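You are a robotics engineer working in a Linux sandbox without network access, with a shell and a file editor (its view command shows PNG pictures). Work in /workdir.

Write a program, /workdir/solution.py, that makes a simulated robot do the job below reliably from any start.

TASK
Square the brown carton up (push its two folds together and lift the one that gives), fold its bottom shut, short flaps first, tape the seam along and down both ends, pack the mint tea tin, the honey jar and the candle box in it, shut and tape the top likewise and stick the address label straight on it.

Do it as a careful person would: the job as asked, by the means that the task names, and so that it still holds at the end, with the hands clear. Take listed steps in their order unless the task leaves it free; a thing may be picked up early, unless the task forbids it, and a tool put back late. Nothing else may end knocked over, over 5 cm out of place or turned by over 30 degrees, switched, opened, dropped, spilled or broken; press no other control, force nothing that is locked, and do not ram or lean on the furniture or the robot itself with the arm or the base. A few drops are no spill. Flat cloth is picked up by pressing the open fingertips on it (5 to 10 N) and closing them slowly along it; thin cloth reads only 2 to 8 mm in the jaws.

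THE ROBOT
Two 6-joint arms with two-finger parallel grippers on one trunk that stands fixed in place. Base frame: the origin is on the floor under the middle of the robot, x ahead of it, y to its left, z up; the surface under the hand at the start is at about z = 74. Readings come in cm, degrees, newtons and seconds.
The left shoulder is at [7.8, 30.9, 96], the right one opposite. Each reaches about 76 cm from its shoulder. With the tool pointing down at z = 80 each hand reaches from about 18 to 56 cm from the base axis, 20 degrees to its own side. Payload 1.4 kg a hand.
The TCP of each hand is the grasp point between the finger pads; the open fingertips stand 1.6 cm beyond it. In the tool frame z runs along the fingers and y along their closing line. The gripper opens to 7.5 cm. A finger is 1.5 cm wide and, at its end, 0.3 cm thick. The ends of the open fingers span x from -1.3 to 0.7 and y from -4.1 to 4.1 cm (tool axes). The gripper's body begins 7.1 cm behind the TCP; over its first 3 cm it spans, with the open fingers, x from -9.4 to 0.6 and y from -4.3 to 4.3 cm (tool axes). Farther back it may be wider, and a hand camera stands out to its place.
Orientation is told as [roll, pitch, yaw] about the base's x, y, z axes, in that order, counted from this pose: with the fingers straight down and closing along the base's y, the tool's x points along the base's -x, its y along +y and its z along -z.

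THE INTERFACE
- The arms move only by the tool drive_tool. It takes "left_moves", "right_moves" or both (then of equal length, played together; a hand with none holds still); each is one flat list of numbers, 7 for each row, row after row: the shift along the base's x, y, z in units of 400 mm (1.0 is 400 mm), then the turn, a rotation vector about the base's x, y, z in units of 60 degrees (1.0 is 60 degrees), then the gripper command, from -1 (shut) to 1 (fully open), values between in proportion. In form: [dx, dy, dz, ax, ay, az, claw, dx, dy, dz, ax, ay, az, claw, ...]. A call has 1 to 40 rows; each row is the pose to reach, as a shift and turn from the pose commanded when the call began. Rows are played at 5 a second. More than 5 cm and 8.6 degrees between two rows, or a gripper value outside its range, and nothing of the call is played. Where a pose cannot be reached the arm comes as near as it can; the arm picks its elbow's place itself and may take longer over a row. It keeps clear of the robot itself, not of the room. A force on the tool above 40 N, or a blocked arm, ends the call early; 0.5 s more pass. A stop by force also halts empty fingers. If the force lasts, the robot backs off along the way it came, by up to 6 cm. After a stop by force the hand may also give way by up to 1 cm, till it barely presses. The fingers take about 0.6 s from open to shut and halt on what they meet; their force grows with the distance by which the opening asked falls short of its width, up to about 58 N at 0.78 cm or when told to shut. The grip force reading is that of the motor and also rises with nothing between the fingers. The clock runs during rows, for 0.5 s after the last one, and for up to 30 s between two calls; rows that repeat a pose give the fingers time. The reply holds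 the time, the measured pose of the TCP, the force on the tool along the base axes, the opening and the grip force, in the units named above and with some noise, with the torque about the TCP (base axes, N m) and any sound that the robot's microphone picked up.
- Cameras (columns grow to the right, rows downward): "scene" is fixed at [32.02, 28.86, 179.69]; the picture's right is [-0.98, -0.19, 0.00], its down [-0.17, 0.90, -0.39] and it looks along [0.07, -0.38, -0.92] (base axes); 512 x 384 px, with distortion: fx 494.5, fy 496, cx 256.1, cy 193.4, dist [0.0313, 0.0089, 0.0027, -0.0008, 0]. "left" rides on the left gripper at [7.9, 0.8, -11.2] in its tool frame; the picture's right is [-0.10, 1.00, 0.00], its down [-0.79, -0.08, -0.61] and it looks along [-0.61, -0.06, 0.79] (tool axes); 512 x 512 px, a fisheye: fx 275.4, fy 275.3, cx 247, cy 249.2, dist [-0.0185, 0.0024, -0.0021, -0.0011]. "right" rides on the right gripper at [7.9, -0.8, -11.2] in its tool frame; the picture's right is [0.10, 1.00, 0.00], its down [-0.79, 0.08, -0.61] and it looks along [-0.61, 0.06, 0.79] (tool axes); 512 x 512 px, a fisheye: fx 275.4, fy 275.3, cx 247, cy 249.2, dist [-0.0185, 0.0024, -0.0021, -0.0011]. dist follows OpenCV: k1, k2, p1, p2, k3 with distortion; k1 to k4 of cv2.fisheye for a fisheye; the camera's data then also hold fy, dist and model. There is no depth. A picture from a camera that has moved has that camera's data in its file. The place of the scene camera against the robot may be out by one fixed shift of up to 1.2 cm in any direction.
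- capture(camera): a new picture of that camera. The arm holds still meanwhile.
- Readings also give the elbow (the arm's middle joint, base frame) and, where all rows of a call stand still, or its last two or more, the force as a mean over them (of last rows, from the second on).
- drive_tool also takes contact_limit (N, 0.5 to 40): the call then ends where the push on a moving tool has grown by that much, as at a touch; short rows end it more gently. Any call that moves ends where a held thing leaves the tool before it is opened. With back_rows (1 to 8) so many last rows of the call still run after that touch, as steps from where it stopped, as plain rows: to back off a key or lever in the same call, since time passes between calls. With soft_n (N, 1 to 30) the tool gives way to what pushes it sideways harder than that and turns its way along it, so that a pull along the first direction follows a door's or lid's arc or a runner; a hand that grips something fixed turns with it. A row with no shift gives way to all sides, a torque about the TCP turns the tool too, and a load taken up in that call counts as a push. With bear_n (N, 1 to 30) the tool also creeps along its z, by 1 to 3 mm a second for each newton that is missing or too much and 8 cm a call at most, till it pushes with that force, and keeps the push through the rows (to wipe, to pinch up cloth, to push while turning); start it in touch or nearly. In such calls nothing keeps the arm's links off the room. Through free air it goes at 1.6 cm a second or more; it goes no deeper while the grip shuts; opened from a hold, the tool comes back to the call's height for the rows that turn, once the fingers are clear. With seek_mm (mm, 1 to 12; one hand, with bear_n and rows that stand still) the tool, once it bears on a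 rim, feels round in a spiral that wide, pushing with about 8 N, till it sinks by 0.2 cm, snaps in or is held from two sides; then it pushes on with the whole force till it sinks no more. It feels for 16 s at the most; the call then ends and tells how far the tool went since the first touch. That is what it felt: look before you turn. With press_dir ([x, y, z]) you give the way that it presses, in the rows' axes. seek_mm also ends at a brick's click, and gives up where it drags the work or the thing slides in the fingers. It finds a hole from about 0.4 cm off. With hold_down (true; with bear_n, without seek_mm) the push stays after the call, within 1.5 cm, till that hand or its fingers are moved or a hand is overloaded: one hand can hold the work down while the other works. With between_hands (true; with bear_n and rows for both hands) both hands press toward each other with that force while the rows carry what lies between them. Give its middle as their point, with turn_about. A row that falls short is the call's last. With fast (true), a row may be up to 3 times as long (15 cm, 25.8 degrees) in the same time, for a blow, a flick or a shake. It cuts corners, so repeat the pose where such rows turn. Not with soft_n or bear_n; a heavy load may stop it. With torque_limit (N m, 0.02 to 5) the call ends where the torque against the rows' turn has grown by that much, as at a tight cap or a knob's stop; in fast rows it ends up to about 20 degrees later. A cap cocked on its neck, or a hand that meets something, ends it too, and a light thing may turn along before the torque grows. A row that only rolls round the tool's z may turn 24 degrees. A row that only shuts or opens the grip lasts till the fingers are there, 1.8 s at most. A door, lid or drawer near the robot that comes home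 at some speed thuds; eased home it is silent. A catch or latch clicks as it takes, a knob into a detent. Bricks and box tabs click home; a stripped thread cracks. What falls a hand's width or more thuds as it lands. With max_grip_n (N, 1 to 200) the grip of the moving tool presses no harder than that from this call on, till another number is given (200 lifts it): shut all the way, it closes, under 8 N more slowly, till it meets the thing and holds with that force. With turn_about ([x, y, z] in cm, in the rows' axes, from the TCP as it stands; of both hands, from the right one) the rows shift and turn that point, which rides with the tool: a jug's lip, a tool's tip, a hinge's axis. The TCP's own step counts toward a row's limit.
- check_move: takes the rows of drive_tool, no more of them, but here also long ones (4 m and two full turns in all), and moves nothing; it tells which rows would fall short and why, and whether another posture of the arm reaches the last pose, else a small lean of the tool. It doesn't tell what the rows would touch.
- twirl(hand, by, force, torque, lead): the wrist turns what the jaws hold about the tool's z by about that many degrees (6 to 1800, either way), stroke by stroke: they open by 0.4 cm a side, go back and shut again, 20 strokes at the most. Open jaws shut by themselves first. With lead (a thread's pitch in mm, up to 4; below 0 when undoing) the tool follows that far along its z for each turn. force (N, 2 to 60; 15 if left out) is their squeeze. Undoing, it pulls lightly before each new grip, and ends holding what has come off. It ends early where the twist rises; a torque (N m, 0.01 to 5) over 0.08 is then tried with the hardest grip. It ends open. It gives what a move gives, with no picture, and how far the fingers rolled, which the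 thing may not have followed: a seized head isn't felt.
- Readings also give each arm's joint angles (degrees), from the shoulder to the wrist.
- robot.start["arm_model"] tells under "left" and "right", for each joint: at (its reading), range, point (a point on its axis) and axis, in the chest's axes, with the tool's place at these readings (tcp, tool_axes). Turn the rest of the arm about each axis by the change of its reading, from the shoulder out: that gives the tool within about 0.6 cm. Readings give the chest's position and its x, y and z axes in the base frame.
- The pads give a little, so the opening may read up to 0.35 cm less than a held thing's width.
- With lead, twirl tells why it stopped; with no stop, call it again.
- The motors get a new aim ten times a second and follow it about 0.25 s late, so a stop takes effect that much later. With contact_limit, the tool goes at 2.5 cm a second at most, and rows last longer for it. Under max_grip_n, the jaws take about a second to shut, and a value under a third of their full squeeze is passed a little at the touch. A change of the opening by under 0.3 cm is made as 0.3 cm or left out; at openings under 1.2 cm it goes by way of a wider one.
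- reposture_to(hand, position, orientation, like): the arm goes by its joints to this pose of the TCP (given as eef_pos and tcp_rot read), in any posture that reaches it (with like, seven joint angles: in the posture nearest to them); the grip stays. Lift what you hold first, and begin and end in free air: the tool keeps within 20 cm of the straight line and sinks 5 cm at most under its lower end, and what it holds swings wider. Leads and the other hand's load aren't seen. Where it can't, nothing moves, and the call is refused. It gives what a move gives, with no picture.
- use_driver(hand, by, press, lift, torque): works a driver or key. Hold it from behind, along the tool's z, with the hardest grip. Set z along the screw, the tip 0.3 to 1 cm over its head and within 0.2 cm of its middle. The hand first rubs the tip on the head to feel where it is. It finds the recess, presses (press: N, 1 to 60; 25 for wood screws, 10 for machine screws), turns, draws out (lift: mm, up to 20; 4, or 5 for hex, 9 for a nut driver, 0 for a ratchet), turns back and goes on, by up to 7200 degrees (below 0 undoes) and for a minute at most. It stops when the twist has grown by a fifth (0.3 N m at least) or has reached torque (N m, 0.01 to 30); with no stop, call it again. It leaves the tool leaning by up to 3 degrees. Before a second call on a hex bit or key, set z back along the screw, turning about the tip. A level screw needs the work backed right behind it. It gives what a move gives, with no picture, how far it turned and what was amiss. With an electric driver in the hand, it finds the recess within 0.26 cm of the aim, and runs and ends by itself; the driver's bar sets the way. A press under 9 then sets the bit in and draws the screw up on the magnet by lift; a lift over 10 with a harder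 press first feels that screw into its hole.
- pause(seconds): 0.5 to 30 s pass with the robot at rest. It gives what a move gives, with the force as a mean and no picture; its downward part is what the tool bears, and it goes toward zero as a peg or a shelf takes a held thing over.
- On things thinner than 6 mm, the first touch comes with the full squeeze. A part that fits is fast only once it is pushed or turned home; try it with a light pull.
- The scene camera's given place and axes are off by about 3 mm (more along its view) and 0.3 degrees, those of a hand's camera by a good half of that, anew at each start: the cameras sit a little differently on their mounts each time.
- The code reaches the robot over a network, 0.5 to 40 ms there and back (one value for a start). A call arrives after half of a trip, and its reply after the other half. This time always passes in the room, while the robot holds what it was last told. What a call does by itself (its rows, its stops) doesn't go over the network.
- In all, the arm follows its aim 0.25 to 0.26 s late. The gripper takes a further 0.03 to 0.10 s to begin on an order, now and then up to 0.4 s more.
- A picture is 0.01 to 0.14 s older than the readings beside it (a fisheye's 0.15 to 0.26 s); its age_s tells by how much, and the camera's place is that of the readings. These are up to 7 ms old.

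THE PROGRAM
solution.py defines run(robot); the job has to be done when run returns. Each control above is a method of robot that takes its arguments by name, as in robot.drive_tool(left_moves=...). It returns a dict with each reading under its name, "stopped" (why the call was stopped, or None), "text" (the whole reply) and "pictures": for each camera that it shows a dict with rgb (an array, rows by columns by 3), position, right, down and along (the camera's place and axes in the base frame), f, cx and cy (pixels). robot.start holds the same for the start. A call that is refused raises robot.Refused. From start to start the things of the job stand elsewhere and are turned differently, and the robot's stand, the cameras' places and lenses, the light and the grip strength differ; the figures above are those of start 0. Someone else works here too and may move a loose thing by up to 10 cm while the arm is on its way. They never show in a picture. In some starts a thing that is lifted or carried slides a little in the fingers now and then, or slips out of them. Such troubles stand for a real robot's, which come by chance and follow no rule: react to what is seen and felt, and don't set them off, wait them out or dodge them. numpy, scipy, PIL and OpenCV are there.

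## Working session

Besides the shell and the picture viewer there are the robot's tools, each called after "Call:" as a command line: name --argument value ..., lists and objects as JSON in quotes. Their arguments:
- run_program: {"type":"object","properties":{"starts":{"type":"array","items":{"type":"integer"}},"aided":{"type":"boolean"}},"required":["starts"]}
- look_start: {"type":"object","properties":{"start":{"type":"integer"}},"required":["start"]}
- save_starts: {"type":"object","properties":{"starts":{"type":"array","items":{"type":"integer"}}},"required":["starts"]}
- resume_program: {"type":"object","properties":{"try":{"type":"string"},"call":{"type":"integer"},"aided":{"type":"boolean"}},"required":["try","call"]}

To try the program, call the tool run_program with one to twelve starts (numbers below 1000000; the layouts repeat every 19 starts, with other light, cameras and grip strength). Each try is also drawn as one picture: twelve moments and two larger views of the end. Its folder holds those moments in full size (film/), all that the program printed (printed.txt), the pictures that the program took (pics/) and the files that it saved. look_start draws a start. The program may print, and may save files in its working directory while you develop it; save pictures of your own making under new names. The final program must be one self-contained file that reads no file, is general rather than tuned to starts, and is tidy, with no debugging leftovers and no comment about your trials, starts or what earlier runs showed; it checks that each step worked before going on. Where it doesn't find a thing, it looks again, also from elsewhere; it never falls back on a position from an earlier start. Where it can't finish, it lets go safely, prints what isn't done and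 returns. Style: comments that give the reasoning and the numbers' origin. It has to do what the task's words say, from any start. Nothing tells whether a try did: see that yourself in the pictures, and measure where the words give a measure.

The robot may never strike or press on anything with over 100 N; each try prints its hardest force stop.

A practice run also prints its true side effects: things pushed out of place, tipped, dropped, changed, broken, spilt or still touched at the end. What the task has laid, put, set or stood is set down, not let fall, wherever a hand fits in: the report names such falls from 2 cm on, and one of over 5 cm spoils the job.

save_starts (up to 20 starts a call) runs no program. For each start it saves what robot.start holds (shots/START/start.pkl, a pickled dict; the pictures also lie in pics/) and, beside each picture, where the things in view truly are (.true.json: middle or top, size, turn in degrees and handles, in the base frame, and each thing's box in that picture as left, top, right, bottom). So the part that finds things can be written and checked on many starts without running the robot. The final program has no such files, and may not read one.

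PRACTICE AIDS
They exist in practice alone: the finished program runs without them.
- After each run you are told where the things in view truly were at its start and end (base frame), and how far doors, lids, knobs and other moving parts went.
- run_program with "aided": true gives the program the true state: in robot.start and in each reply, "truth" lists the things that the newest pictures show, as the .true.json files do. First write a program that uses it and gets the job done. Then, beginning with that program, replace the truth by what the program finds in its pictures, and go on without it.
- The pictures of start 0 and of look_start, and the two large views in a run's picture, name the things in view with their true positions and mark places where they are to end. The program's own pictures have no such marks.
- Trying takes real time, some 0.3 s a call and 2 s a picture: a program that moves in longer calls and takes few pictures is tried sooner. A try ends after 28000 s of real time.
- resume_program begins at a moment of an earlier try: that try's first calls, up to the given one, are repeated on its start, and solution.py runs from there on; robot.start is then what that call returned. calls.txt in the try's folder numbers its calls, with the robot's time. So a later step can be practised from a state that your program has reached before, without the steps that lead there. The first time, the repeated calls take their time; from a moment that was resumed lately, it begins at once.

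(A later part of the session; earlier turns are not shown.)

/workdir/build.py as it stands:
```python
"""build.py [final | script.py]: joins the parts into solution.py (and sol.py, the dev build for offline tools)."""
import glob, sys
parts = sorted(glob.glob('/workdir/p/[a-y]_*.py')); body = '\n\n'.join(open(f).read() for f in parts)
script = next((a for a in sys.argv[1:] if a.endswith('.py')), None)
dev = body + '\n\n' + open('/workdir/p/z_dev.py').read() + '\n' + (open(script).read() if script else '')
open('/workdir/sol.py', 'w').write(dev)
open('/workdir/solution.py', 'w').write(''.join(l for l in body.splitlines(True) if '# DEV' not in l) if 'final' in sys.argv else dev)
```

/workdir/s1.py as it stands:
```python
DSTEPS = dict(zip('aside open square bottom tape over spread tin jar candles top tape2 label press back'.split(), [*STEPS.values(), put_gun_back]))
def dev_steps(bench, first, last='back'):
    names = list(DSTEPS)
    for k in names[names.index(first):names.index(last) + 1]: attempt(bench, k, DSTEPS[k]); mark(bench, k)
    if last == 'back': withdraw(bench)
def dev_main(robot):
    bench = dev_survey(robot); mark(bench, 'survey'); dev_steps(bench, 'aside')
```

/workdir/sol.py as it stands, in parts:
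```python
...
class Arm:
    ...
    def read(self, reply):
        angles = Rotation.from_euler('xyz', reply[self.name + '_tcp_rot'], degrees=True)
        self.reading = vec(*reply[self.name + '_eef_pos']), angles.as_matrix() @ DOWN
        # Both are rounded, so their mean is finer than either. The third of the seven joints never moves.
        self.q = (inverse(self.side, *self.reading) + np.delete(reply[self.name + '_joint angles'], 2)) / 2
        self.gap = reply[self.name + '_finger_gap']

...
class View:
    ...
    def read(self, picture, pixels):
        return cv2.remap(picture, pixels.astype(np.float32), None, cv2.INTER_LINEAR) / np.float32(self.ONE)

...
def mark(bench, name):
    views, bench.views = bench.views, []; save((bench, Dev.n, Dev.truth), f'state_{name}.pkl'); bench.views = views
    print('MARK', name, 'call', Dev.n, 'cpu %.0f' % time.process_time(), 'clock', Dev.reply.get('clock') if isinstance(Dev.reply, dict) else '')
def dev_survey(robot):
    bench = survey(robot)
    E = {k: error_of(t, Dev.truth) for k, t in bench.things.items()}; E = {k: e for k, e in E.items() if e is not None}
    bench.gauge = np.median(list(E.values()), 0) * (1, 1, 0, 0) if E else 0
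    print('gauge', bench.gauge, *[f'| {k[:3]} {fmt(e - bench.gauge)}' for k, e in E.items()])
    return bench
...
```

View /workdir/v/a.png

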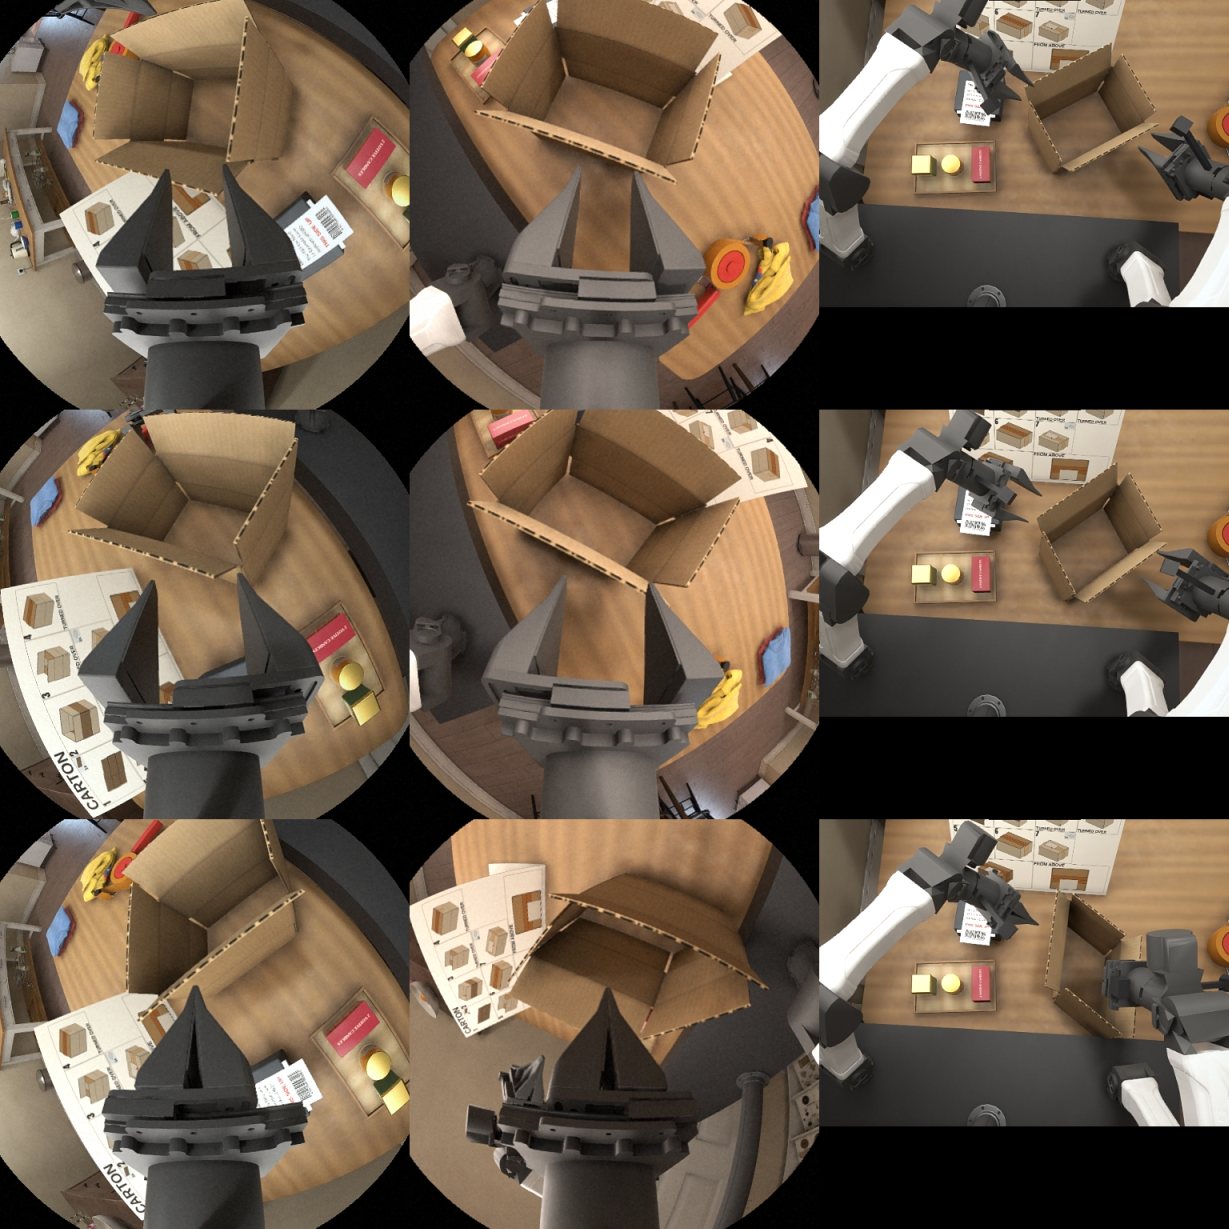

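```bash
cd /workdir && cat > x1.py <<'E'
exec(open('/workdir/s1.py').read())
def dev_main(robot):
    bench = dev_survey(robot); mark(bench, 'survey'); dev_steps(bench, 'aside', 'square')
    try: DSTEPS['bottom'](bench); mark(bench, 'bottom')
    except Trouble as e: print('!! TROUBLE', e, [f.name for f in traceback.extract_tb(e.__traceback__)][1:]); mark(bench, 'fail')
E
python3 build.py x1.py
```

```text
(no output)
```

Call:
run_program --starts '[4017,4020]' --aided true

```text
start 4017: the program ran to its end; ended at 533 s after 496 calls; force stops 0; side effects: none; picture: runs/146_start4017/film.png
truly, at the start (base frame, cm): brown carton middle [34.4, -19.7, 74.2], turned -119.0 degrees; mint tea tin middle [26.8, 19.5, 78.0], turned -85.0 degrees; brown carton inside top [30.8, -17.6, 81.8], turned -119.0 degrees; honey jar middle [27.4, 12.1, 77.8], turned -85.0 degrees; candle box middle [28.1, 4.8, 77.1], turned 5.0 degrees; address label middle [43.6, 6.5, 81.5], turned -94.0 degrees; gift tray middle [27.4, 12.1, 74.7], turned -85.0 degrees; brown carton left wall middle [36.2, -16.6, 74.8], turned to 2.0 degrees (shut 90.0, open 0.0); brown carton back wall middle [27.1, -32.8, 75.1], turned to 178.0 degrees (shut 90.0, open 0.0); brown carton front bottom flap middle [26.9, -15.5, 74.2], turned to 0.0 degrees (shut 90.0, open 0.0); label feeder middle [46.2, 6.4, 77.7], turned -94.0 degrees; brown carton left bottom flap middle [29.0, -12.6, 74.8], turned to 0.0 degrees (shut 90.0, open 0.0); brown carton front top flap middle [42.0, -23.9, 74.2], turned to 0.0 degrees (shut 90.0, open 0.0); brown carton left top flap middle [43.4, -20.7, 74.8], turned to 0.0 degrees (shut 90.0, open 0.0); brown carton back bottom flap middle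 [19.6, -28.5, 75.1], turned to 0.0 degrees (shut 90.0, open 0.0); brown carton back top flap middle [34.6, -37.0, 75.1], turned to 0.0 degrees (shut 90.0, open 0.0)
truly, at the end (base frame, cm): brown carton middle [29.6, -26.2, 86.4], turned -57.0 degrees; mint tea tin middle [26.8, 19.5, 78.0], turned -85.0 degrees; brown carton inside top [36.1, -22.1, 90.6], turned -57.0 degrees; honey jar middle [27.4, 12.1, 77.8], turned -85.0 degrees; candle box middle [28.1, 4.8, 77.1], turned 5.0 degrees; address label middle [43.6, 6.5, 81.5], turned -94.0 degrees; brown carton front bottom flap middle [32.2, -24.6, 93.5], turned to 53.4 degrees (shut 90.0, open 0.0); brown carton right bottom flap middle [40.4, -28.6, 90.1], turned to 100.5 degrees (shut 90.0, open 0.0); brown carton left bottom flap middle [32.1, -16.2, 90.1], turned to 100.4 degrees (shut 90.0, open 0.0); brown carton back bottom flap middle [40.3, -20.2, 93.5], turned to 53.2 degrees (shut 90.0, open 0.0); brown carton left wall middle [30.2, -12.9, 86.4], turned to 87.4 degrees (shut 90.0, open 0.0); brown carton front top flap middle [29.6, -26.2, 77.8], turned to 0.2 degrees (shut 90.0, open 0.0); brown carton back wall middle [42.9, -18.5, 86.4], turned to 92.6 degrees (shut 90.0, open 0.0); brown carton right top flap middle [42.2, -31.8, 78.2], turned to 0.9 degrees (shut 90.0, open 0.0); brown carton left top flap middle [30.2, -12.9, 78.2], turned to -1.3 degrees (shut 90.0, open 0.0); brown carton back top flap middle [42.8, -18.6, 77.8], turned to 1.8 degrees (shut 90.0, open 0.0)
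truly, parts that move: brown carton left wall turns from 90 (shut) to 0 (open) degrees: 2 at the start, 2 to 135 on the way, 87.4 at the end; brown carton back wall turns from 90 (shut) to 0 (open) degrees: 178 at the start, 45 to 178 on the way, 92.6 at the end; brown carton front bottom flap turns from 90 (shut) to 0 (open) degrees: 0 at the start, -55.8 to 90.6 on the way, 53.4 at the end; brown carton left bottom flap turns from 90 (shut) to 0 (open) degrees: 0 at the start, 0 to 159.6 on the way, 100.4 at the end; brown carton front top flap turns from 90 (shut) to 0 (open) degrees: 0 at the start, -2 to 2.7 on the way, 0.2 at the end; brown carton left top flap turns from 90 (shut) to 0 (open) degrees: 0 at the start, -2.2 to 1.6 on the way, -1.3 at the end; brown carton back bottom flap turns from 90 (shut) to 0 (open) degrees: 0 at the start, -50.3 to 90.6 on the way, 53.2 at the end; brown carton back top flap turns from 90 (shut) to 0 (open) degrees: 0 at the start, -0.6 to 1.8 on the way, 1.8 at the end
wall 671 cpu 42

start 4020: the program ran to its end; ended at 541 s after 506 calls; force stops 0; side effects: none; picture: runs/146_start4020/film.png
truly, at the start (base frame, cm): brown carton middle [33.3, -10.8, 74.2], turned -102.0 degrees; mint tea tin middle [26.4, 31.3, 78.0], turned -98.0 degrees; brown carton inside top [29.2, -9.9, 81.8], turned -102.0 degrees; honey jar middle [25.4, 24.0, 77.8], turned -98.0 degrees; candle box middle [24.5, 16.7, 77.1], turned -8.0 degrees; address label middle [41.7, 19.3, 81.5], turned -65.0 degrees; brown carton left bottom flap middle [26.0, -5.7, 74.8], turned to 0.0 degrees (shut 90.0, open 0.0); brown carton front bottom flap middle [24.9, -9.0, 74.2], turned to 0.0 degrees (shut 90.0, open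 0.0); brown carton left wall middle [34.1, -7.4, 74.8], turned to 2.0 degrees (shut 90.0, open 0.0); brown carton left top flap middle [42.1, -9.1, 74.8], turned to 0.0 degrees (shut 90.0, open 0.0); brown carton back bottom flap middle [21.8, -23.7, 75.1], turned to 0.0 degrees (shut 90.0, open 0.0); brown carton front top flap middle [41.8, -12.6, 74.2], turned to 0.0 degrees (shut 90.0, open 0.0); brown carton back wall middle [30.2, -25.5, 75.1], turned to 178.0 degrees (shut 90.0, open 0.0); gift tray middle [25.4, 24.0, 74.7], turned -98.0 degrees; label feeder middle [44.1, 20.4, 77.7], turned -65.0 degrees; brown carton back top flap middle [38.7, -27.3, 75.1], turned to 0.0 degrees (shut 90.0, open 0.0)
truly, at the end (base frame, cm): brown carton middle [30.8, -29.6, 86.4], turned -59.0 degrees; mint tea tin middle [26.4, 31.3, 78.0], turned -98.0 degrees; brown carton inside top [37.3, -25.6, 90.6], turned -59.0 degrees; honey jar middle [25.4, 24.0, 77.8], turned -98.0 degrees; candle box middle [24.5, 16.7, 77.1], turned -8.0 degrees; address label middle [41.7, 19.3, 81.5], turned -65.0 degrees; brown carton front bottom flap middle [33.4, -28.1, 93.5], turned to 53.3 degrees (shut 90.0, open 0.0); brown carton right bottom flap middle [41.5, -32.1, 90.6], turned to 92.9 degrees (shut 90.0, open 0.0); brown carton left bottom flap middle [33.5, -19.7, 90.7], turned to 92.0 degrees (shut 90.0, open 0.0); brown carton back bottom flap middle [41.6, -23.8, 93.5], turned to 53.1 degrees (shut 90.0, open 0.0); brown carton left wall middle [31.7, -16.4, 86.4], turned to 87.4 degrees (shut 90.0, open 0.0); brown carton right wall middle [43.4, -35.5, 86.4], turned to 87.4 degrees (shut 90.0, open 0.0); brown carton back wall middle [44.2, -22.2, 86.4], turned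 to 92.6 degrees (shut 90.0, open 0.0); brown carton front top flap middle [30.8, -29.6, 77.8], turned to 0.0 degrees (shut 90.0, open 0.0); brown carton right top flap middle [43.3, -35.4, 78.2], turned to 0.8 degrees (shut 90.0, open 0.0); brown carton left top flap middle [31.7, -16.3, 78.2], turned to -1.3 degrees (shut 90.0, open 0.0)
truly, parts that move: brown carton left bottom flap turns from 90 (shut) to 0 (open) degrees: 0 at the start, -9.1 to 151.6 on the way, 92 at the end; brown carton front bottom flap turns from 90 (shut) to 0 (open) degrees: 0 at the start, -49.2 to 90.4 on the way, 53.3 at the end; brown carton left wall turns from 90 (shut) to 0 (open) degrees: 2 at the start, 2 to 135 on the way, 87.4 at the end; brown carton left top flap turns from 90 (shut) to 0 (open) degrees: 0 at the start, -2.2 to 2.7 on the way, -1.3 at the end; brown carton back bottom flap turns from 90 (shut) to 0 (open) degrees: 0 at the start, -56.2 to 90.4 on the way, 53.1 at the end; brown carton front top flap turns from 90 (shut) to 0 (open) degrees: 0 at the start, -0.9 to 2.8 on the way, 0 at the end; brown carton back wall turns from 90 (shut) to 0 (open) degrees: 178 at the start, 45 to 178 on the way, 92.6 at the end; brown carton back top flap turns from 90 (shut) to 0 (open) degrees: 0 at the start, -0.5 to 2.8 on the way, 2 at the end
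wall 681 cpu 42
```

```bash
cd /workdir && awk '/MARK open/,0' runs/146_start4017/out.txt | grep -v "^\[2[0-7]" | cut -c1-215; grep -E "LOOK|SLIDE|TROUBLE|MARK|place" runs/146_start4020/out.txt | tail -12 | cut -c1-200; grep -h SLIDE runs/1[34]*/out.txt | grep "86\.[0-9] y" | cut -c1-170
```

```text
MARK open call 198 cpu 18 clock None
  place carton 35.6 -23.1 -57.6 cost 3.8
      m 10 c 1.6      m 12 c 1.4      m 11 c 1.5      m 5 c 7.0      m 37 c 13.1      m 25 c 13.9      m 15 c 12.8      m 9 c 12.9  hand take the carton by its flap right [ 3.7 -1.2 -0.6  3.5 47.6  4.3] 15 14
  LOOK carton 38.4 -22.9 -90.1 skew 53 moved -0.1 -0.2 0.1 score 0.59 err -0.2 -0.0 0.0 -0.1
  LOOK carton 36.7 -22.0 -59.1 skew 42 moved 1.1 1.1 -1.5 score 0.42 (0.13) err 0.1 -0.2 0.0 -2.1
      m 27 c 1.9      m 10 c 5.4      m 33 c 5.7      m 30 c 8.1  hand pair left [ 4.6 55.   0.1  2.5  4.4] 13
      m 26 c 1.3      m 12 c 1.9      m 17 c 5.9      m 22 c 9.0  hand pair right [  0.2 -10.7  -0.6   3.5   8.7] 2
      m 27 c 1.4      m 11 c 2.4      m 32 c 5.6      m 30 c 8.6  hand pair left [ 5.2 54.   0.9  2.6  6.3] 14
      m 25 c 1.5      m 11 c 2.4      m 15 c 5.4      m 22 c 9.0  hand pair right [ -0.8 -11.1  -0.3   3.5   8.2] 1
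  LOOK carton 36.6 -21.9 -57.8 skew 41 moved -0.2 0.1 1.3 score 0.42 err -0.0 -0.1 0.0 -0.8
  LOOK carton 36.5 -22.2 -58.3 skew 90 moved -0.0 -0.3 -0.5 score 0.49 (0.36) (0.21) (0.49) err -0.0 -0.1 0.0 -0.3
MARK square call 276 cpu 30 clock None
  place carton 35.6 -23.0 -57.9 cost 3.9
  tips left cost 66 [[0.16, -0.62, -0.77], [0.11, -0.33, -0.94]]
  tips right cost 40 [[0.15, 0.48, -0.87], [-0.14, 0.1, -0.98]]
  tips left cost 64 [[0.35, -0.68, -0.64], [0.11, -0.33, -0.94]]
  tips right cost 40 [[0.15, 0.48, -0.87], [-0.14, 0.1, -0.98]]
[280] l 28.7 -9.2 97.9 e -0.1 -0.0 -0.2 F 4 -4 0 | fb=-20 Bb=-19 th=90 30.0 -26.0 86.4 y-58 t90
[282] r 29.6 -29.0 104.1 e 0.0 -0.0 0.1 F -1 2 -3 | fb=-20 Bb=-19 th=90 30.0 -26.0 86.4 y-58 t90
[284] r 41.1 -36.5 100.4 e 0.2 0.2 -0.2 F -5 3 -4 | fb=-20 Bb=-19 th=90 30.0 -26.0 86.4 y-58 t90
[286] r 43.1 -34.6 98.5 e 0.1 0.2 -0.2 F -4 2 -3 | fb=-20 Bb=-19 th=90 30.0 -26.0 86.4 y-58 t90
[288] l 28.7 -9.2 97.9 e -0.0 -0.0 0.0 F 2 -3 0 | fb=-20 Bb=-19 th=90 30.0 -26.0 86.4 y-58 t90
[290] r 43.1 -34.6 98.5 e 0.1 0.0 -0.2 F -3 1 -2 | fb=-20 Bb=-19 th=90 30.0 -26.0 86.4 y-58 t90
[292] r 43.1 -34.6 98.5 e 0.1 0.0 -0.2 F -1 0 -2 | fb=-20 Bb=-19 th=90 30.0 -26.0 86.4 y-58 t90
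[294] r 43.1 -34.6 98.5 e 0.1 0.0 -0.2 F 4 -0 1 | fb=-20 Bb=-19 th=90 30.0 -26.0 86.4 y-58 t90
[296] l 29.6 -10.9 96.3 e -0.1 0.2 -0.2 F -3 4 -1 | r 43.5 -33.4 96.3 e -0.4 -0.4 0.5 F 5 -2 1 | fb=-20 Bb=-19 th=90 30.0 -26.0 86.4 y-58 t90
[298] l 29.9 -11.5 96.5 e 0.0 -0.1 0.2 F -3 5 -2 | r 43.1 -32.9 96.5 e -0.1 -0.0 0.2 F 5 -2 2 | fb=-20 Bb=-19 th=90 30.0 -26.0 86.4 y-58 t90
[300] l 30.3 -12.0 96.6 e 0.1 -0.1 0.2 F -3 5 -2 | r 42.8 -32.3 96.6 e 0.1 -0.1 0.1 F 4 -3 2 | fb=-20 Bb=-19 th=90 30.0 -26.0 86.4 y-58 t90
[302] l 30.6 -12.6 96.7 e -0.1 0.1 -0.2 F -4 6 -2 | r 42.4 -31.7 96.7 e 0.1 -0.1 -0.1 F 5 -3 3 | lb=3 rb=4 fb=-20 Bb=-19 th=89 30.0 -26.0 86.4 y-58 t90
[304] l 31.0 -13.2 96.7 e -0.1 0.1 -0.1 F -4 8 -1 | r 42.1 -31.1 96.7 e 0.2 -0.1 -0.1 F 5 -4 -0 | lb=9 rb=8 fb=-20 Bb=-19 th=89 30.1 -26.0 86.4 y-58 t90
[306] l 31.4 -13.8 96.6 e -0.3 0.4 -0.6 F -6 9 -0 | r 41.7 -30.5 96.6 e 0.2 -0.1 -0.2 F 7 -5 2 | lb=13 rb=14 fb=-20 Bb=-19 th=89 30.1 -26.0 86.4 y-58 t90
[308] l 31.7 -14.4 96.4 e -0.1 0.1 -0.0 F -5 9 0 | r 41.3 -30.0 96.4 e 0.2 -0.3 -0.1 F 7 -7 1 | lb=22 rb=19 fb=-20 Bb=-19 th=89 30.0 -26.0 86.4 y-58 t90
[310] l 32.0 -14.9 96.2 e -0.2 0.1 -0.2 F -5 9 1 | r 41.0 -29.4 96.2 e -0.0 -0.1 -0.1 F 6 -7 1 | lb=30 rb=27 fb=-20 Bb=-19 th=89 29.8 -25.8 86.4 y-58 t90
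[312] l 32.4 -15.4 95.8 e -0.1 0.1 -0.3 F -5 9 1 | r 40.7 -28.9 95.8 e -0.0 -0.1 -0.1 F 6 -7 2 | lb=38 rb=33 fb=-20 Bb=-19 th=88 29.8 -25.7 86.4 y-58 t90
[314] l 32.6 -15.9 95.4 e -0.2 0.3 -0.2 F -6 9 2 | r 40.4 -28.4 95.4 e -0.0 0.1 0.1 F 6 -7 1 | lb=43 rb=39 fb=-20 Bb=-19 th=88 29.8 -25.6 86.4 y-58 t90
[316] l 32.9 -16.4 95.0 e -0.2 0.3 -0.3 F -5 7 3 | r 40.1 -28.0 95.0 e 0.1 -0.1 0.2 F 6 -5 4 | lb=52 rb=45 fb=-20 Bb=-19 th=88 29.8 -25.6 86.4 y-58 t90
[318] l 33.2 -16.7 94.5 e -0.2 0.2 -0.4 F -6 9 2 | r 39.9 -27.6 94.5 e 0.0 0.0 0.0 F -3 -2 0 | lb=62 rb=54 fb=-20 Bb=-19 th=88 29.8 -25.6 86.4 y-58 t90
[320] l 33.4 -17.1 93.9 e 0.0 -0.1 -0.1 F -5 8 1 | r 39.7 -27.3 93.9 e 0.1 0.0 0.0 F -3 -2 1 | lb=69 rb=62 fb=-20 Bb=-19 th=88 29.8 -25.6 86.4 y-58 t90
[322] l 33.5 -17.4 93.3 e 0.2 -0.2 0.2 F -5 9 2 | r 39.5 -27.0 93.3 e 0.1 -0.0 -0.0 F -3 -2 2 | lb=74 rb=70 fb=-20 Bb=-19 th=88 29.8 -25.6 86.4 y-58 t90
[324] l 33.7 -17.6 92.6 e 0.2 -0.2 0.4 F -1 3 4 | r 39.4 -26.8 92.6 e 0.1 -0.1 -0.0 F -3 -2 1 | rb=78 lb=78 fb=-20 Bb=-19 th=88 29.8 -25.6 86.4 y-58 t90
[326] l 33.8 -17.7 92.0 e 0.4 -0.5 0.4 F 0 -1 5 | r 39.3 -26.6 92.0 e 0.2 -0.1 0.1 F -2 -2 2 | rb=84 lb=85 fb=-20 Bb=-19 th=88 29.8 -25.6 86.4 y-58 t90
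[328] l 33.8 -17.8 91.3 e 0.2 -0.3 0.4 F -4 5 2 | r 39.2 -26.5 91.3 e -0.1 0.1 -0.2 F 1 -2 5 | rb=95 lb=91 fb=-20 Bb=-19 th=88 29.7 -25.7 86.4 y-58 t90
[330] l 33.8 -17.8 90.6 e 0.2 -0.1 0.3 F -3 4 1 | r 39.2 -26.5 90.6 e -0.1 0.1 0.0 F 2 -1 5 | lb=98 rb=100 fb=-20 Bb=-19 th=88 29.7 -25.7 86.4 y-58 t90
[332] l 33.8 -17.8 89.9 e 0.1 0.1 0.2 F -3 5 2 | r 39.3 -26.6 89.9 e -0.3 0.1 0.0 F 0 1 5 | lb=106 rb=107 fb=-20 Bb=-19 th=88 29.7 -25.7 86.4 y-58 t90
[334] l 33.7 -17.7 89.2 e 0.0 0.0 -0.1 F -3 4 2 | r 39.3 -26.7 89.2 e -1.0 0.2 -0.1 F -1 1 4 | lb=116 rb=113 fb=-20 Bb=-19 th=88 29.7 -25.7 86.4 y-58 t90
[336] l 33.6 -17.5 88.6 e 0.0 0.1 -0.2 F -2 4 1 | r 39.5 -26.9 88.6 e -0.5 0.2 -0.1 F 0 2 4 | lb=123 rb=119 fb=-20 Bb=-19 th=88 29.7 -25.7 86.4 y-58 t90
[338] l 33.4 -17.2 88.0 e -0.1 0.1 -0.0 F -2 5 2 | r 39.6 -27.1 88.0 e -0.1 0.2 0.1 F -7 1 2 | lb=128 rb=125 fb=-20 Bb=-19 th=88 29.7 -25.7 86.4 y-58 t90
[340] l 33.3 -16.9 87.4 e 0.0 0.1 -0.0 F -3 5 1 | r 39.8 -27.4 87.4 e -0.1 0.1 -0.0 F -7 2 1 | lb=134 rb=134 fb=-20 Bb=-19 th=88 29.7 -25.7 86.4 y-58 t90
[342] l 33.0 -16.5 86.8 e -0.1 0.1 -0.0 F -4 4 1 | r 40.0 -27.8 86.8 e -0.1 0.0 0.1 F -8 3 -0 | lb=141 rb=140 fb=-20 Bb=-19 th=88 29.7 -25.7 86.4 y-58 t90
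[344] l 32.8 -16.1 86.4 e -0.1 0.0 -0.1 F -3 4 1 | r 40.3 -28.2 86.4 e 0.1 -0.0 0.1 F -7 0 1 | lb=147 rb=148 fb=-20 Bb=-19 th=88 29.7 -25.7 86.4 y-58 t90
[346] l 32.5 -15.6 85.9 e 0.2 0.1 0.1 F -4 5 -0 | r 40.6 -28.7 85.9 e 0.6 -0.2 0.0 F 0 1 3 | lb=153 rb=159 fb=-20 Bb=-19 th=87 30.1 -25.7 86.4 y-57 t90
[348] l 32.2 -15.1 85.6 e 0.0 -0.1 0.0 F -4 5 -1 | r 40.9 -29.2 85.6 e 0.4 -0.0 0.1 F -1 2 3 | lb=160 rb=162 fb=-20 Bb=-19 th=87 30.1 -25.7 86.4 y-57 t90
[351] l 33.7 -17.6 92.4 e -0.2 0.1 -0.2 F 3 -5 1 | r 39.3 -26.7 92.4 e 0.2 -0.1 0.0 F 6 -0 1 | lb=105 rb=105 fb=-20 Bb=-19 th=87 30.1 -25.7 86.4 y-57 t90
[353] l 32.9 -16.6 95.0 e 0.0 -0.3 0.2 F 1 1 -3 | rb=105 lb=105 fb=-20 Bb=-19 th=87 30.1 -25.7 86.4 y-57 t90
[355] r 39.5 -27.3 95.4 e 0.2 -0.1 0.0 F -0 1 -2 | lb=105 rb=105 fb=-20 Bb=-19 th=87 30.1 -25.7 86.4 y-57 t90
[357] l 29.9 -12.5 105.1 e -0.0 -0.2 0.3 F 2 0 -2 | rb=105 fb=-20 Bb=-19 lb=105 th=87 30.1 -25.7 86.4 y-57 t90
[360] r 32.0 -26.8 103.3 e -0.0 0.0 0.3 F 2 -1 3 | fb=-20 lb=105 rb=105 Bb=-19 th=87 30.1 -25.7 86.4 y-57 t90
  LOOK carton 36.7 -22.1 -56.3 skew 88 moved 0.2 0.1 2.0 score 0.47 err 0.0 -0.2 0.0 0.7
  FLAPS left 104 (0.63) | true fb=-20 lb=105 rb=105 Bb=-19 th=87 30.1 -25.7 86.4 y-57 t90
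  FLAPS right 102 (0.74) | true fb=-20 lb=105 rb=105 Bb=-19 th=87 30.1 -25.7 86.4 y-57 t90
  place carton 35.6 -23.0 -57.5 cost 3.8
[364] l 30.6 44.5 104.6 e 0.1 -0.1 0.1 F 3 1 3 | fb=-20 rb=105 lb=105 Bb=-19 th=87 30.1 -25.7 86.4 y-57 t90
[366] l 27.6 46.7 104.3 e -0.1 0.1 -0.1 F 3 1 3 | fb=-20 rb=105 lb=105 Bb=-19 th=87 30.1 -25.7 86.4 y-57 t90
[368] r 27.7 -46.0 104.0 e 0.1 0.0 0.1 F -1 2 -3 | fb=-20 rb=105 lb=105 Bb=-19 th=87 30.1 -25.7 86.4 y-57 t90
      m 30 c 6.8      m 12 c 9.0      m 29 c 6.8      m 11 c 9.0      m 30 c 11.5      m 30 c 11.5      m 29 c 11.5      m 29 c 11.5  hand take the carton by its flap left [ 2.6 50.   0.3  2.9  5.   3.4] 7
[370] l 45.4 -15.2 100.5 e -0.4 -0.5 -0.2 F -6 4 -2 | Bb=-19 lb=105 rb=105 fb=-20 th=87 30.1 -25.7 86.4 y-57 t90
  LOOK carton 36.7 -22.1 -56.9 skew 88 moved -0.0 -0.0 -0.6 score 0.49 err -0.0 -0.2 0.0 0.1
[374] l 43.7 -16.5 94.9 e -0.3 0.2 -0.5 F 7 -5 1 | Bb=-19 lb=105 rb=105 fb=-20 th=87 30.1 -25.7 86.4 y-57 t90
[376] l 43.7 -16.5 94.9 e -0.1 0.1 -0.4 F 6 -4 1 gap 0.29 | Bb=-19 lb=104 rb=104 fb=-20 th=87 30.1 -25.8 86.4 y-57 t90
[378] l 42.7 -17.5 94.9 e 0.2 0.3 -0.4 F 3 -1 0 gap 0.29 | Bb=-19 lb=103 rb=103 fb=-20 th=87 29.5 -26.4 86.4 y-57 t90
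[380] l 42.7 -17.5 94.9 e 0.1 0.2 -0.4 F -1 2 -1 gap 0.29 | Bb=-19 lb=103 rb=103 fb=-20 th=87 29.4 -26.5 86.4 y-57 t90
[382] l 42.7 -17.5 94.9 e -0.0 0.1 -0.3 F 1 1 0 gap 0.29 | Bb=-19 lb=103 rb=103 fb=-20 th=87 29.2 -26.6 86.4 y-57 t90
[384] l 42.7 -17.5 94.9 e -0.0 0.1 -0.1 F -3 3 -3 gap 0.29 | Bb=-20 lb=101 rb=101 fb=-20 th=87 29.3 -26.6 86.4 y-57 t89
[386] l 42.7 -17.5 94.9 e -0.0 0.0 -0.0 F -1 3 -3 gap 0.29 | Bb=-20 lb=101 rb=101 fb=-20 th=87 29.3 -26.6 86.4 y-57 t89
  tips right cost 2 [[0.33, 0.37, -0.87], [0.33, 0.37, -0.87]]
[388] r 25.5 -31.8 98.3 e -0.0 -0.0 -0.0 F 2 -0 1 | Bb=-20 fb=-20 lb=101 rb=101 th=87 29.3 -26.6 86.4 y-57 t89
[390] r 26.4 -30.9 96.1 e -0.2 0.2 0.0 F 1 -4 2 | l 42.7 -17.5 94.9 e -0.1 0.0 -0.0 F -2 2 -3 gap 0.29 | Bb=-20 fb=-20 lb=101 rb=101 th=87 29.3 -26.6 86.4 y-57 t89
[392] r 27.0 -30.5 96.4 e 0.1 -0.2 0.0 F -3 2 -2 | l 42.7 -17.5 94.9 e -0.1 0.0 0.0 F -0 1 -2 gap 0.29 | Bb=-20 fb=-20 lb=101 rb=101 th=87 29.3 -26.6 86.4 y-57 t89
[394] r 27.6 -30.1 96.6 e 0.1 -0.1 0.1 F -3 1 -2 | l 42.7 -17.5 94.9 e -0.1 -0.0 0.0 F -3 2 -2 gap 0.29 | Bb=-20 fb=-20 lb=101 rb=101 th=87 29.2 -26.6 86.4 y-57 t89
[396] r 28.2 -29.7 96.7 e -0.2 -0.1 -0.2 F -4 0 -2 | l 42.7 -17.5 94.9 e -0.1 -0.1 0.1 F -2 3 -3 gap 0.29 | Bb=-20 fb=-17 lb=101 rb=101 th=87 29.2 -26.6 86.4 y-57 t89
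[398] r 28.8 -29.3 96.9 e 0.1 -0.0 -0.0 F -5 -0 -2 | l 42.7 -17.5 94.9 e -0.0 0.1 0.1 F 1 1 -2 gap 0.29 | Bb=-20 fb=-11 lb=101 rb=101 th=87 29.3 -26.6 86.6 y-57 t89
[400] r 29.4 -29.0 97.1 e -0.0 -0.1 -0.1 F -4 -1 -2 | l 42.7 -17.5 94.9 e -0.0 0.1 0.1 F 1 3 -3 gap 0.29 | Bb=-20 fb=-6 lb=100 rb=101 th=87 29.3 -26.5 86.6 y-57 t89
[402] r 30.0 -28.6 97.1 e 0.2 -0.0 0.1 F -5 -2 -1 | l 42.7 -17.5 94.9 e -0.1 0.1 0.0 F 3 2 -3 gap 0.29 | Bb=-19 fb=2 lb=100 rb=101 th=87 29.3 -26.6 86.7 y-57 t90
[404] r 30.5 -28.2 97.1 e 0.2 0.0 0.2 F -5 -1 -2 | l 42.7 -17.5 94.9 e -0.1 0.0 0.1 F 0 5 -2 gap 0.29 | Bb=-19 fb=9 lb=100 rb=101 th=87 29.3 -26.6 86.8 y-57 t90
[406] r 31.1 -27.9 97.0 e 0.1 0.0 0.0 F -5 -2 0 | l 42.7 -17.5 94.9 e -0.3 -0.1 0.0 F -3 6 -3 gap 0.29 | Bb=-19 fb=17 lb=100 rb=101 th=87 29.0 -26.6 86.7 y-57 t90
[408] r 31.7 -27.5 96.8 e -0.1 -0.0 -0.1 F -6 -2 -1 | l 42.7 -17.5 94.9 e -0.4 -0.1 -0.0 F -1 7 -3 gap 0.29 | Bb=-20 fb=22 lb=100 rb=101 th=87 29.1 -26.5 86.4 y-57 t89
[410] r 32.2 -27.1 96.5 e -0.1 -0.1 -0.1 F -6 -2 1 | l 42.7 -17.5 94.9 e -0.4 -0.1 0.0 F -3 8 -3 gap 0.29 | Bb=-20 fb=28 rb=101 lb=100 th=87 29.1 -26.5 86.4 y-57 t89
[412] r 32.8 -26.8 96.2 e -0.1 -0.1 0.0 F -6 -2 1 | l 42.7 -17.5 94.9 e -0.2 0.1 -0.0 F 0 4 -2 gap 0.29 | Bb=-20 fb=32 rb=101 lb=100 th=87 29.3 -26.4 86.4 y-57 t89
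[414] r 33.2 -26.5 95.7 e -0.0 -0.0 0.1 F -6 -3 3 | l 42.7 -17.5 94.9 e 0.0 0.2 0.0 F -2 6 -3 gap 0.29 | Bb=-20 fb=38 rb=101 lb=100 th=87 29.4 -26.3 86.4 y-57 t89
[416] r 33.7 -26.2 95.3 e 0.0 0.0 0.1 F -4 -3 5 | l 42.7 -17.5 94.9 e 0.0 0.2 -0.0 F 0 3 -1 gap 0.29 | Bb=-20 fb=46 rb=101 lb=100 th=87 29.4 -26.3 86.4 y-57 t89
[418] r 34.0 -26.0 94.7 e 0.0 0.0 0.1 F -4 -2 6 | l 42.7 -17.5 94.9 e 0.0 0.2 -0.0 F 2 2 -1 gap 0.29 | Bb=-20 fb=54 rb=101 lb=100 th=87 29.5 -26.3 86.4 y-57 t89
[420] r 34.4 -25.8 94.1 e 0.0 0.1 -0.0 F -2 -2 7 | l 42.7 -17.5 94.9 e 0.1 0.2 0.0 F 0 4 -2 gap 0.29 | Bb=-20 fb=62 rb=101 lb=100 th=87 29.4 -26.3 86.4 y-57 t89
[422] r 34.6 -25.6 93.5 e 0.0 0.1 -0.0 F -2 -2 8 | l 42.7 -17.5 94.9 e 0.1 0.2 0.0 F -1 3 -2 gap 0.29 | Bb=-20 fb=69 rb=101 lb=100 th=87 29.4 -26.3 86.4 y-57 t89
[424] r 34.8 -25.5 92.8 e 0.0 0.0 -0.1 F -0 -2 7 | l 42.7 -17.5 94.9 e 0.1 0.2 -0.0 F -1 4 -1 gap 0.29 | Bb=-20 fb=78 rb=101 lb=100 th=87 29.4 -26.3 86.4 y-57 t89
[426] r 35.0 -25.4 92.2 e -0.1 -0.0 0.0 F -1 -2 6 | l 42.7 -17.5 94.9 e 0.1 0.2 -0.0 F 2 1 1 gap 0.29 | Bb=-20 fb=84 rb=101 lb=100 th=87 29.4 -26.3 86.4 y-57 t89
[428] r 35.0 -25.4 91.7 e -0.1 0.0 -0.1 F -1 -0 7 | l 42.7 -17.5 94.9 e 0.1 0.1 -0.0 F -2 4 -1 gap 0.29 | fb=91 Bb=-20 rb=101 lb=100 th=87 29.4 -26.3 86.4 y-57 t89
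[430] r 35.0 -25.4 91.7 e -0.0 -0.0 -0.2 F -1 -1 14 | fb=91 Bb=-19 rb=101 lb=100 th=87 29.4 -26.3 86.4 y-57 t89
[432] l 42.7 -17.5 94.9 e 0.9 -0.9 0.9 F -3 3 -1 | Bb=-19 fb=91 rb=101 lb=100 th=87 29.4 -26.3 86.4 y-57 t90
[434] l 44.5 -16.4 100.5 e 1.4 -1.6 1.3 F -9 7 -3 | fb=91 rb=101 Bb=-18 lb=100 th=87 29.4 -26.3 86.4 y-57 t90
  tips left cost 2 [[-0.21, -0.92, -0.34], [-0.1, -0.86, -0.5]]
[436] l 45.4 -12.9 97.0 e -0.1 0.2 -0.8 F -5 3 -1 | fb=91 Bb=-18 rb=101 lb=100 th=87 29.5 -26.3 86.4 y-57 t90
[438] l 45.3 -12.9 97.0 e 0.1 -0.1 -0.0 F -6 3 -1 | fb=91 Bb=-18 rb=101 lb=100 th=87 29.5 -26.3 86.4 y-57 t90
[440] l 45.3 -12.9 97.0 e 0.1 -0.1 -0.0 F -1 2 -1 | fb=91 Bb=-18 rb=101 lb=100 th=87 29.5 -26.3 86.4 y-57 t90
[442] l 45.3 -12.9 97.0 e 0.1 -0.1 -0.1 F 5 -2 1 | fb=91 Bb=-18 rb=101 lb=100 th=87 29.5 -26.3 86.4 y-57 t90
[444] l 44.8 -15.2 96.1 e -0.0 -0.1 1.3 F -1 2 1 | r 35.0 -25.4 91.7 e 0.0 0.0 -0.3 F -0 0 13 | fb=91 Bb=-18 rb=101 lb=100 th=87 29.5 -26.3 86.4 y-57 t90
[446] l 44.2 -15.6 96.4 e -0.1 0.2 -0.2 F 8 -4 0 | r 35.0 -25.4 91.7 e 0.0 0.0 -0.3 F -0 -0 13 | fb=91 Bb=-18 rb=101 lb=100 th=87 29.5 -26.3 86.4 y-57 t90
[448] l 43.6 -16.0 96.6 e 0.0 0.0 -0.6 F 9 -4 1 | r 35.0 -25.4 91.7 e 0.0 0.0 -0.3 F -0 -0 14 | fb=91 Bb=-18 rb=101 lb=100 th=87 29.5 -26.3 86.4 y-57 t90
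[450] l 43.0 -16.4 96.7 e 0.4 0.3 -0.4 F 10 -4 -0 | r 35.0 -25.4 91.7 e 0.0 0.0 -0.3 F 0 -1 13 | fb=91 Bb=-17 rb=101 lb=100 th=87 29.5 -26.3 86.4 y-57 t90
[452] l 42.4 -16.7 96.9 e 0.3 0.3 -0.4 F 11 -3 -0 | r 35.0 -25.4 91.7 e 0.1 0.1 -0.3 F -2 -3 13 | fb=91 Bb=-10 rb=101 lb=100 th=87 29.5 -26.3 86.4 y-57 t90
[454] l 41.8 -17.1 97.1 e 0.0 0.0 0.1 F 10 -3 -1 | r 35.0 -25.4 91.7 e 0.1 0.0 -0.3 F -1 -1 14 | fb=91 rb=101 lb=100 th=87 29.5 -26.3 86.4 y-57 t90
[456] l 41.2 -17.5 97.1 e -0.2 -0.2 0.4 F 10 -2 0 | r 35.0 -25.4 91.7 e 0.1 0.1 -0.3 F -1 -2 14 | fb=91 Bb=10 rb=101 lb=100 th=87 29.5 -26.3 86.4 y-57 t90
[458] l 40.6 -17.8 97.1 e -0.2 -0.2 0.3 F 10 -1 1 | r 35.0 -25.4 91.7 e 0.1 0.1 -0.2 F -2 -3 13 | fb=91 Bb=17 rb=101 lb=100 th=87 29.5 -26.3 86.4 y-57 t90
[460] l 40.1 -18.2 97.0 e -0.1 -0.1 0.3 F 11 -4 2 | r 35.0 -25.4 91.7 e 0.1 0.1 -0.2 F -2 -4 14 | fb=91 Bb=22 rb=101 lb=100 th=87 29.5 -26.3 86.4 y-57 t90
[462] l 39.5 -18.6 96.8 e -0.1 -0.1 0.2 F 7 1 1 | r 35.0 -25.4 91.7 e 0.1 0.1 -0.2 F -2 -2 14 | fb=91 Bb=29 rb=101 lb=100 th=87 29.5 -26.3 86.4 y-57 t90
[464] l 38.9 -18.9 96.5 e 0.3 0.1 0.3 F 11 -1 4 | r 35.0 -25.4 91.7 e 0.1 0.0 -0.2 F -4 -2 14 | fb=91 Bb=32 rb=101 lb=100 th=87 29.5 -26.3 86.4 y-57 t90
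[466] l 38.4 -19.2 96.2 e 0.2 0.1 0.1 F 10 -1 4 | r 35.0 -25.4 91.7 e 0.1 0.0 -0.2 F -4 -2 15 | fb=91 Bb=41 rb=101 lb=100 th=87 29.5 -26.3 86.4 y-57 t90
[468] l 38.0 -19.6 95.7 e 0.2 0.1 0.0 F 9 -1 5 | r 35.0 -25.4 91.7 e 0.1 0.0 -0.2 F -3 -4 14 | fb=91 Bb=48 rb=101 lb=100 th=87 29.5 -26.3 86.4 y-57 t90
[470] l 37.5 -19.8 95.3 e 0.3 0.2 0.1 F 8 -0 4 | r 35.0 -25.4 91.7 e 0.1 0.1 -0.3 F -1 -3 15 | fb=91 Bb=54 rb=101 lb=100 th=87 29.5 -26.3 86.4 y-57 t90
[472] l 37.1 -20.1 94.7 e -0.9 -0.7 0.1 F 5 -3 6 | r 35.0 -25.4 91.7 e 0.1 0.1 -0.2 F -0 -2 14 | fb=91 Bb=68 rb=101 lb=100 th=87 29.5 -26.3 86.4 y-57 t90
[474] l 36.8 -20.3 94.1 e -0.8 -0.3 -0.1 F 3 -3 5 | r 35.0 -25.4 91.7 e 0.1 0.1 -0.2 F -1 -1 14 | fb=91 Bb=74 lb=100 rb=101 th=87 29.5 -26.3 86.4 y-57 t90
[476] l 36.6 -20.4 93.5 e -0.5 -0.0 -0.2 F 2 -0 6 | r 35.0 -25.4 91.7 e 0.1 0.1 -0.2 F -1 -0 14 | fb=91 Bb=80 lb=100 rb=101 th=87 29.5 -26.3 86.4 y-57 t90
[478] l 36.4 -20.6 92.8 e 0.1 -0.0 -0.9 F 1 -0 6 | r 35.0 -25.4 91.7 e 0.1 0.1 -0.3 F -1 0 14 | fb=91 Bb=91 lb=100 rb=101 th=87 29.5 -26.3 86.4 y-57 t90
[480] l 36.2 -20.7 92.2 e 0.4 -0.1 -0.2 F 2 -1 7 | r 35.0 -25.4 91.7 e 0.1 0.1 -0.3 F -1 -1 13 | fb=91 Bb=91 lb=100 rb=101 th=87 29.5 -26.3 86.4 y-57 t90
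[482] l 36.2 -20.7 91.7 e 0.6 -0.4 0.3 F 4 -3 8 | r 35.0 -25.4 91.7 e 0.1 0.1 -0.3 F 0 -1 14 | fb=91 Bb=91 lb=100 rb=101 th=87 29.5 -26.3 86.4 y-57 t90
[485] r 32.7 -26.8 96.2 e 0.2 -0.2 0.0 F 3 0 1 | l 38.4 -19.2 96.2 e 0.1 -0.1 0.1 F -7 5 -2 | Bb=53 fb=53 lb=100 rb=100 Bt=2 th=87 29.6 -26.2 86.4 y-57 t90
[487] r 31.4 -27.9 98.6 e 0.3 -0.2 -0.0 F -1 1 -4 | Bb=53 fb=53 lb=100 rb=100 Bt=2 th=87 29.6 -26.2 86.4 y-57 t90
[489] l 39.6 -17.4 98.1 e 0.3 -0.1 0.1 F -1 -0 -3 | Bb=53 fb=53 lb=100 rb=100 Bt=2 th=87 29.6 -26.2 86.4 y-57 t90
[491] l 29.4 -13.3 105.8 e -0.2 -0.1 0.1 F -1 0 -3 | fb=53 rb=100 Bb=53 lb=100 th=87 29.6 -26.2 86.4 y-57 t90
[494] r 29.2 -32.9 99.7 e -0.1 0.0 0.1 F 2 -2 1 | fb=53 rb=100 lb=100 Bb=53 th=87 29.6 -26.2 86.4 y-57 t90
  LOOK carton 36.3 -22.7 -57.5 skew 87 moved 0.7 0.3 0.0 score 0.47 err 0.1 -0.2 0.0 -0.5
  FLAPS near 52 (0.51) | true fb=53 rb=100 lb=100 Bb=53 Bt=2 th=87 29.6 -26.2 86.4 y-57 t90
  FLAPS far 51 (0.65) | true fb=53 rb=100 lb=100 Bb=53 Bt=2 th=87 29.6 -26.2 86.4 y-57 t90
MARK bottom call 496 cpu 42 clock None
  place carton 36.7 -26.3 -59.2 cost 5.1
  LOOK carton 38.4 -17.0 -89.7 skew 55 moved -0.1 -0.1 0.1 score 0.58 err -0.1 0.1 0.0 0.3
  LOOK carton 38.5 -25.0 -60.8 skew 43 moved 1.8 1.3 -1.7 score 0.46 (0.09) err 0.1 -0.0 0.0 -1.8
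  LOOK carton 38.6 -24.9 -59.1 skew 42 moved 0.1 0.2 1.8 score 0.44 err 0.2 0.1 0.0 -0.1
  LOOK carton 39.0 -24.6 -58.7 skew 90 moved 0.4 0.3 0.3 score 0.47 (0.37) (0.23) (0.47) err 0.2 0.1 0.0 0.3
MARK square call 284 cpu 30 clock None
  place carton 36.8 -26.3 -59.1 cost 5.1
  LOOK carton 39.1 -24.8 -59.7 skew 88 moved 0.1 -0.2 -1.0 score 0.50 err 0.1 0.2 0.0 0.3
  place carton 36.8 -26.4 -58.8 cost 5.1
  LOOK carton 39.3 -24.8 -59.5 skew 88 moved 0.1 -0.0 0.2 score 0.56 err 0.3 0.2 0.0 0.5
  LOOK carton 37.6 -26.1 -58.5 skew 88 moved 0.9 0.3 0.3 score 0.51 err 0.3 -0.1 0.0 0.5
MARK bottom call 506 cpu 42 clock None
  SLIDE err 0.4 0.6 0.4 [ 0.  0. 61. -1.] [-0. -0. 23.  0.] fb=53 lb=91 rb=94 Bb=53 th=87 33.6 -24.5 86.4 y-55 t90
  SLIDE err 0.8 0.3 2.7 [-0.  0. 83. -0.] [ 0.  0. 28.  1.] lb=94 rb=94 th=88 32.9 -27.7 86.4 y-57 t90
  SLIDE err 0.9 0.0 3.1 [ 0. -0. 64. -0.] [ 0. -0. 27.  0.] lb=94 rb=94 th=88 32.6 -27.8 86.4 y-57 t90
  SLIDE err 0.3 0.3 -0.2 [-0. -0. 64. -1.] [-0.  0. 19.  0.] lb=93 rb=97 Bb=89 th=88 31.6 -24.9 86.4 y-56 t90
  SLIDE err 0.1 0.5 0.6 [ 0.  0. 64. -0.] [-0. -0. 23.  1.] rb=96 lb=94 Bb=89 th=88 30.5 -26.7 86.4 y-58 t90
  SLIDE err 0.4 0.3 -0.2 [-0. -0. 62. -0.] [ 0.  0. 34.  1.] fb=53 lb=95 rb=96 Bb=51 th=87 32.2 -25.0 86.4 y-56 t90
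  SLIDE err 0.2 0.5 0.6 [-0. -0. 70. -1.] [ 0.  0. 16.  0.] lb=93 rb=94 th=88 31.8 -25.9 86.4 y-54 t90
  SLIDE err -0.1 0.3 -0.1 [-0. -0. 75. -0.] [-0.  0. 25.  1.] fb=53 rb=96 lb=95 Bb=17 th=87 31.5 -25.1 86.4 y-56 t90
  SLIDE err -0.1 0.6 1.6 [ 0. -0. 66. -1.] [ 0.  0. 38.  1.] fb=53 lb=95 rb=96 Bb=52 th=87 31.4 -25.4 86.4 y-56 t90
  SLIDE err 0.1 0.3 2.8 [-0. -0. 67. -0.] [ 0. -0. 33.  1.] lb=94 rb=98 Bb=90 th=87 31.6 -24.3 86.4 y-54 t90
  SLIDE err 0.3 0.5 2.9 [-0.  0. 58. -1.] [ 0.  0. 31.  0.] lb=94 rb=98 Bb=90 th=87 31.8 -24.1 86.4 y-54 t90
  SLIDE err 0.2 0.2 0.4 [ 15. -26.  74.  -0.] [-1. -3. 34.  0.] fb=-18 Bb=-17 lb=100 rb=101 th=87 34.2 -25.4 86.4 y-54 t90
  SLIDE err -0.2 -0.2 2.5 [ 18. -16.  73.  -1.] [-0. -2. 34.  0.] fb=-18 Bb=-17 lb=97 rb=101 th=87 34.0 -26.7 86.4 y-53 t90
  SLIDE err 0.1 0.1 0.8 [ 13. -24.  74.  -1.] [-1. -7. 35.  1.] fb=-18 Bb=-17 lb=94 rb=101 th=87 33.5 -25.0 86.4 y-55 t90
  SLIDE err 0.2 -0.0 0.8 [ 14. -24.  74.  -1.] [-0. -2. 34.  0.] fb=-18 Bb=-17 lb=94 rb=101 th=87 34.1 -25.3 86.4 y-54 t90
  SLIDE err 0.5 0.3 0.9 [ 0. -0. 59. -0.] [-0. -0. 25.  1.] rb=96 lb=94 th=88 32.5 -28.7 86.4 y-59 t90
  SLIDE err 0.1 1.0 2.5 [-0. -0. 67. -0.] [-0. -0. 24.  0.] fb=53 lb=94 rb=96 Bb=52 th=87 31.7 -24.7 86.4 y-54 t90
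  SLIDE err 0.5 0.8 4.5 [ 0. -0. 63. -0.] [-0. -0. 31.  0.] lb=94 rb=96 th=88 32.4 -25.1 86.4 y-51 t90
  SLIDE err 0.5 0.1 0.0 [-0. -0. 66. -1.] [-0. -0. 31.  0.] fb=53 rb=102 Bb=52 th=87 34.1 -25.8 86.4 y-56 t90
  SLIDE err 0.3 0.6 1.8 [ 0. -0. 69. -1.] [-0.  0. 29.  1.] rb=95 lb=94 th=88 32.6 -28.7 86.4 y-57 t90
  SLIDE err -0.1 0.3 -0.1 [ 0.  0. 74. -0.] [-0. -0. 26.  1.] lb=94 rb=101 Bb=91 th=88 31.5 -24.7 86.4 y-56 t90
  SLIDE err 0.4 0.6 1.1 [ 0.  0. 71. -1.] [ 0.  0. 21.  0.] lb=94 rb=96 th=88 32.8 -26.4 86.4 y-57 t90
  SLIDE err -0.1 0.3 0.5 [ 2. -5. 85. -1.] [-0.  0. 21.  1.] fb=52 Bb=-27 rb=96 lb=96 th=87 32.6 -26.6 86.4 y-56 t90
```

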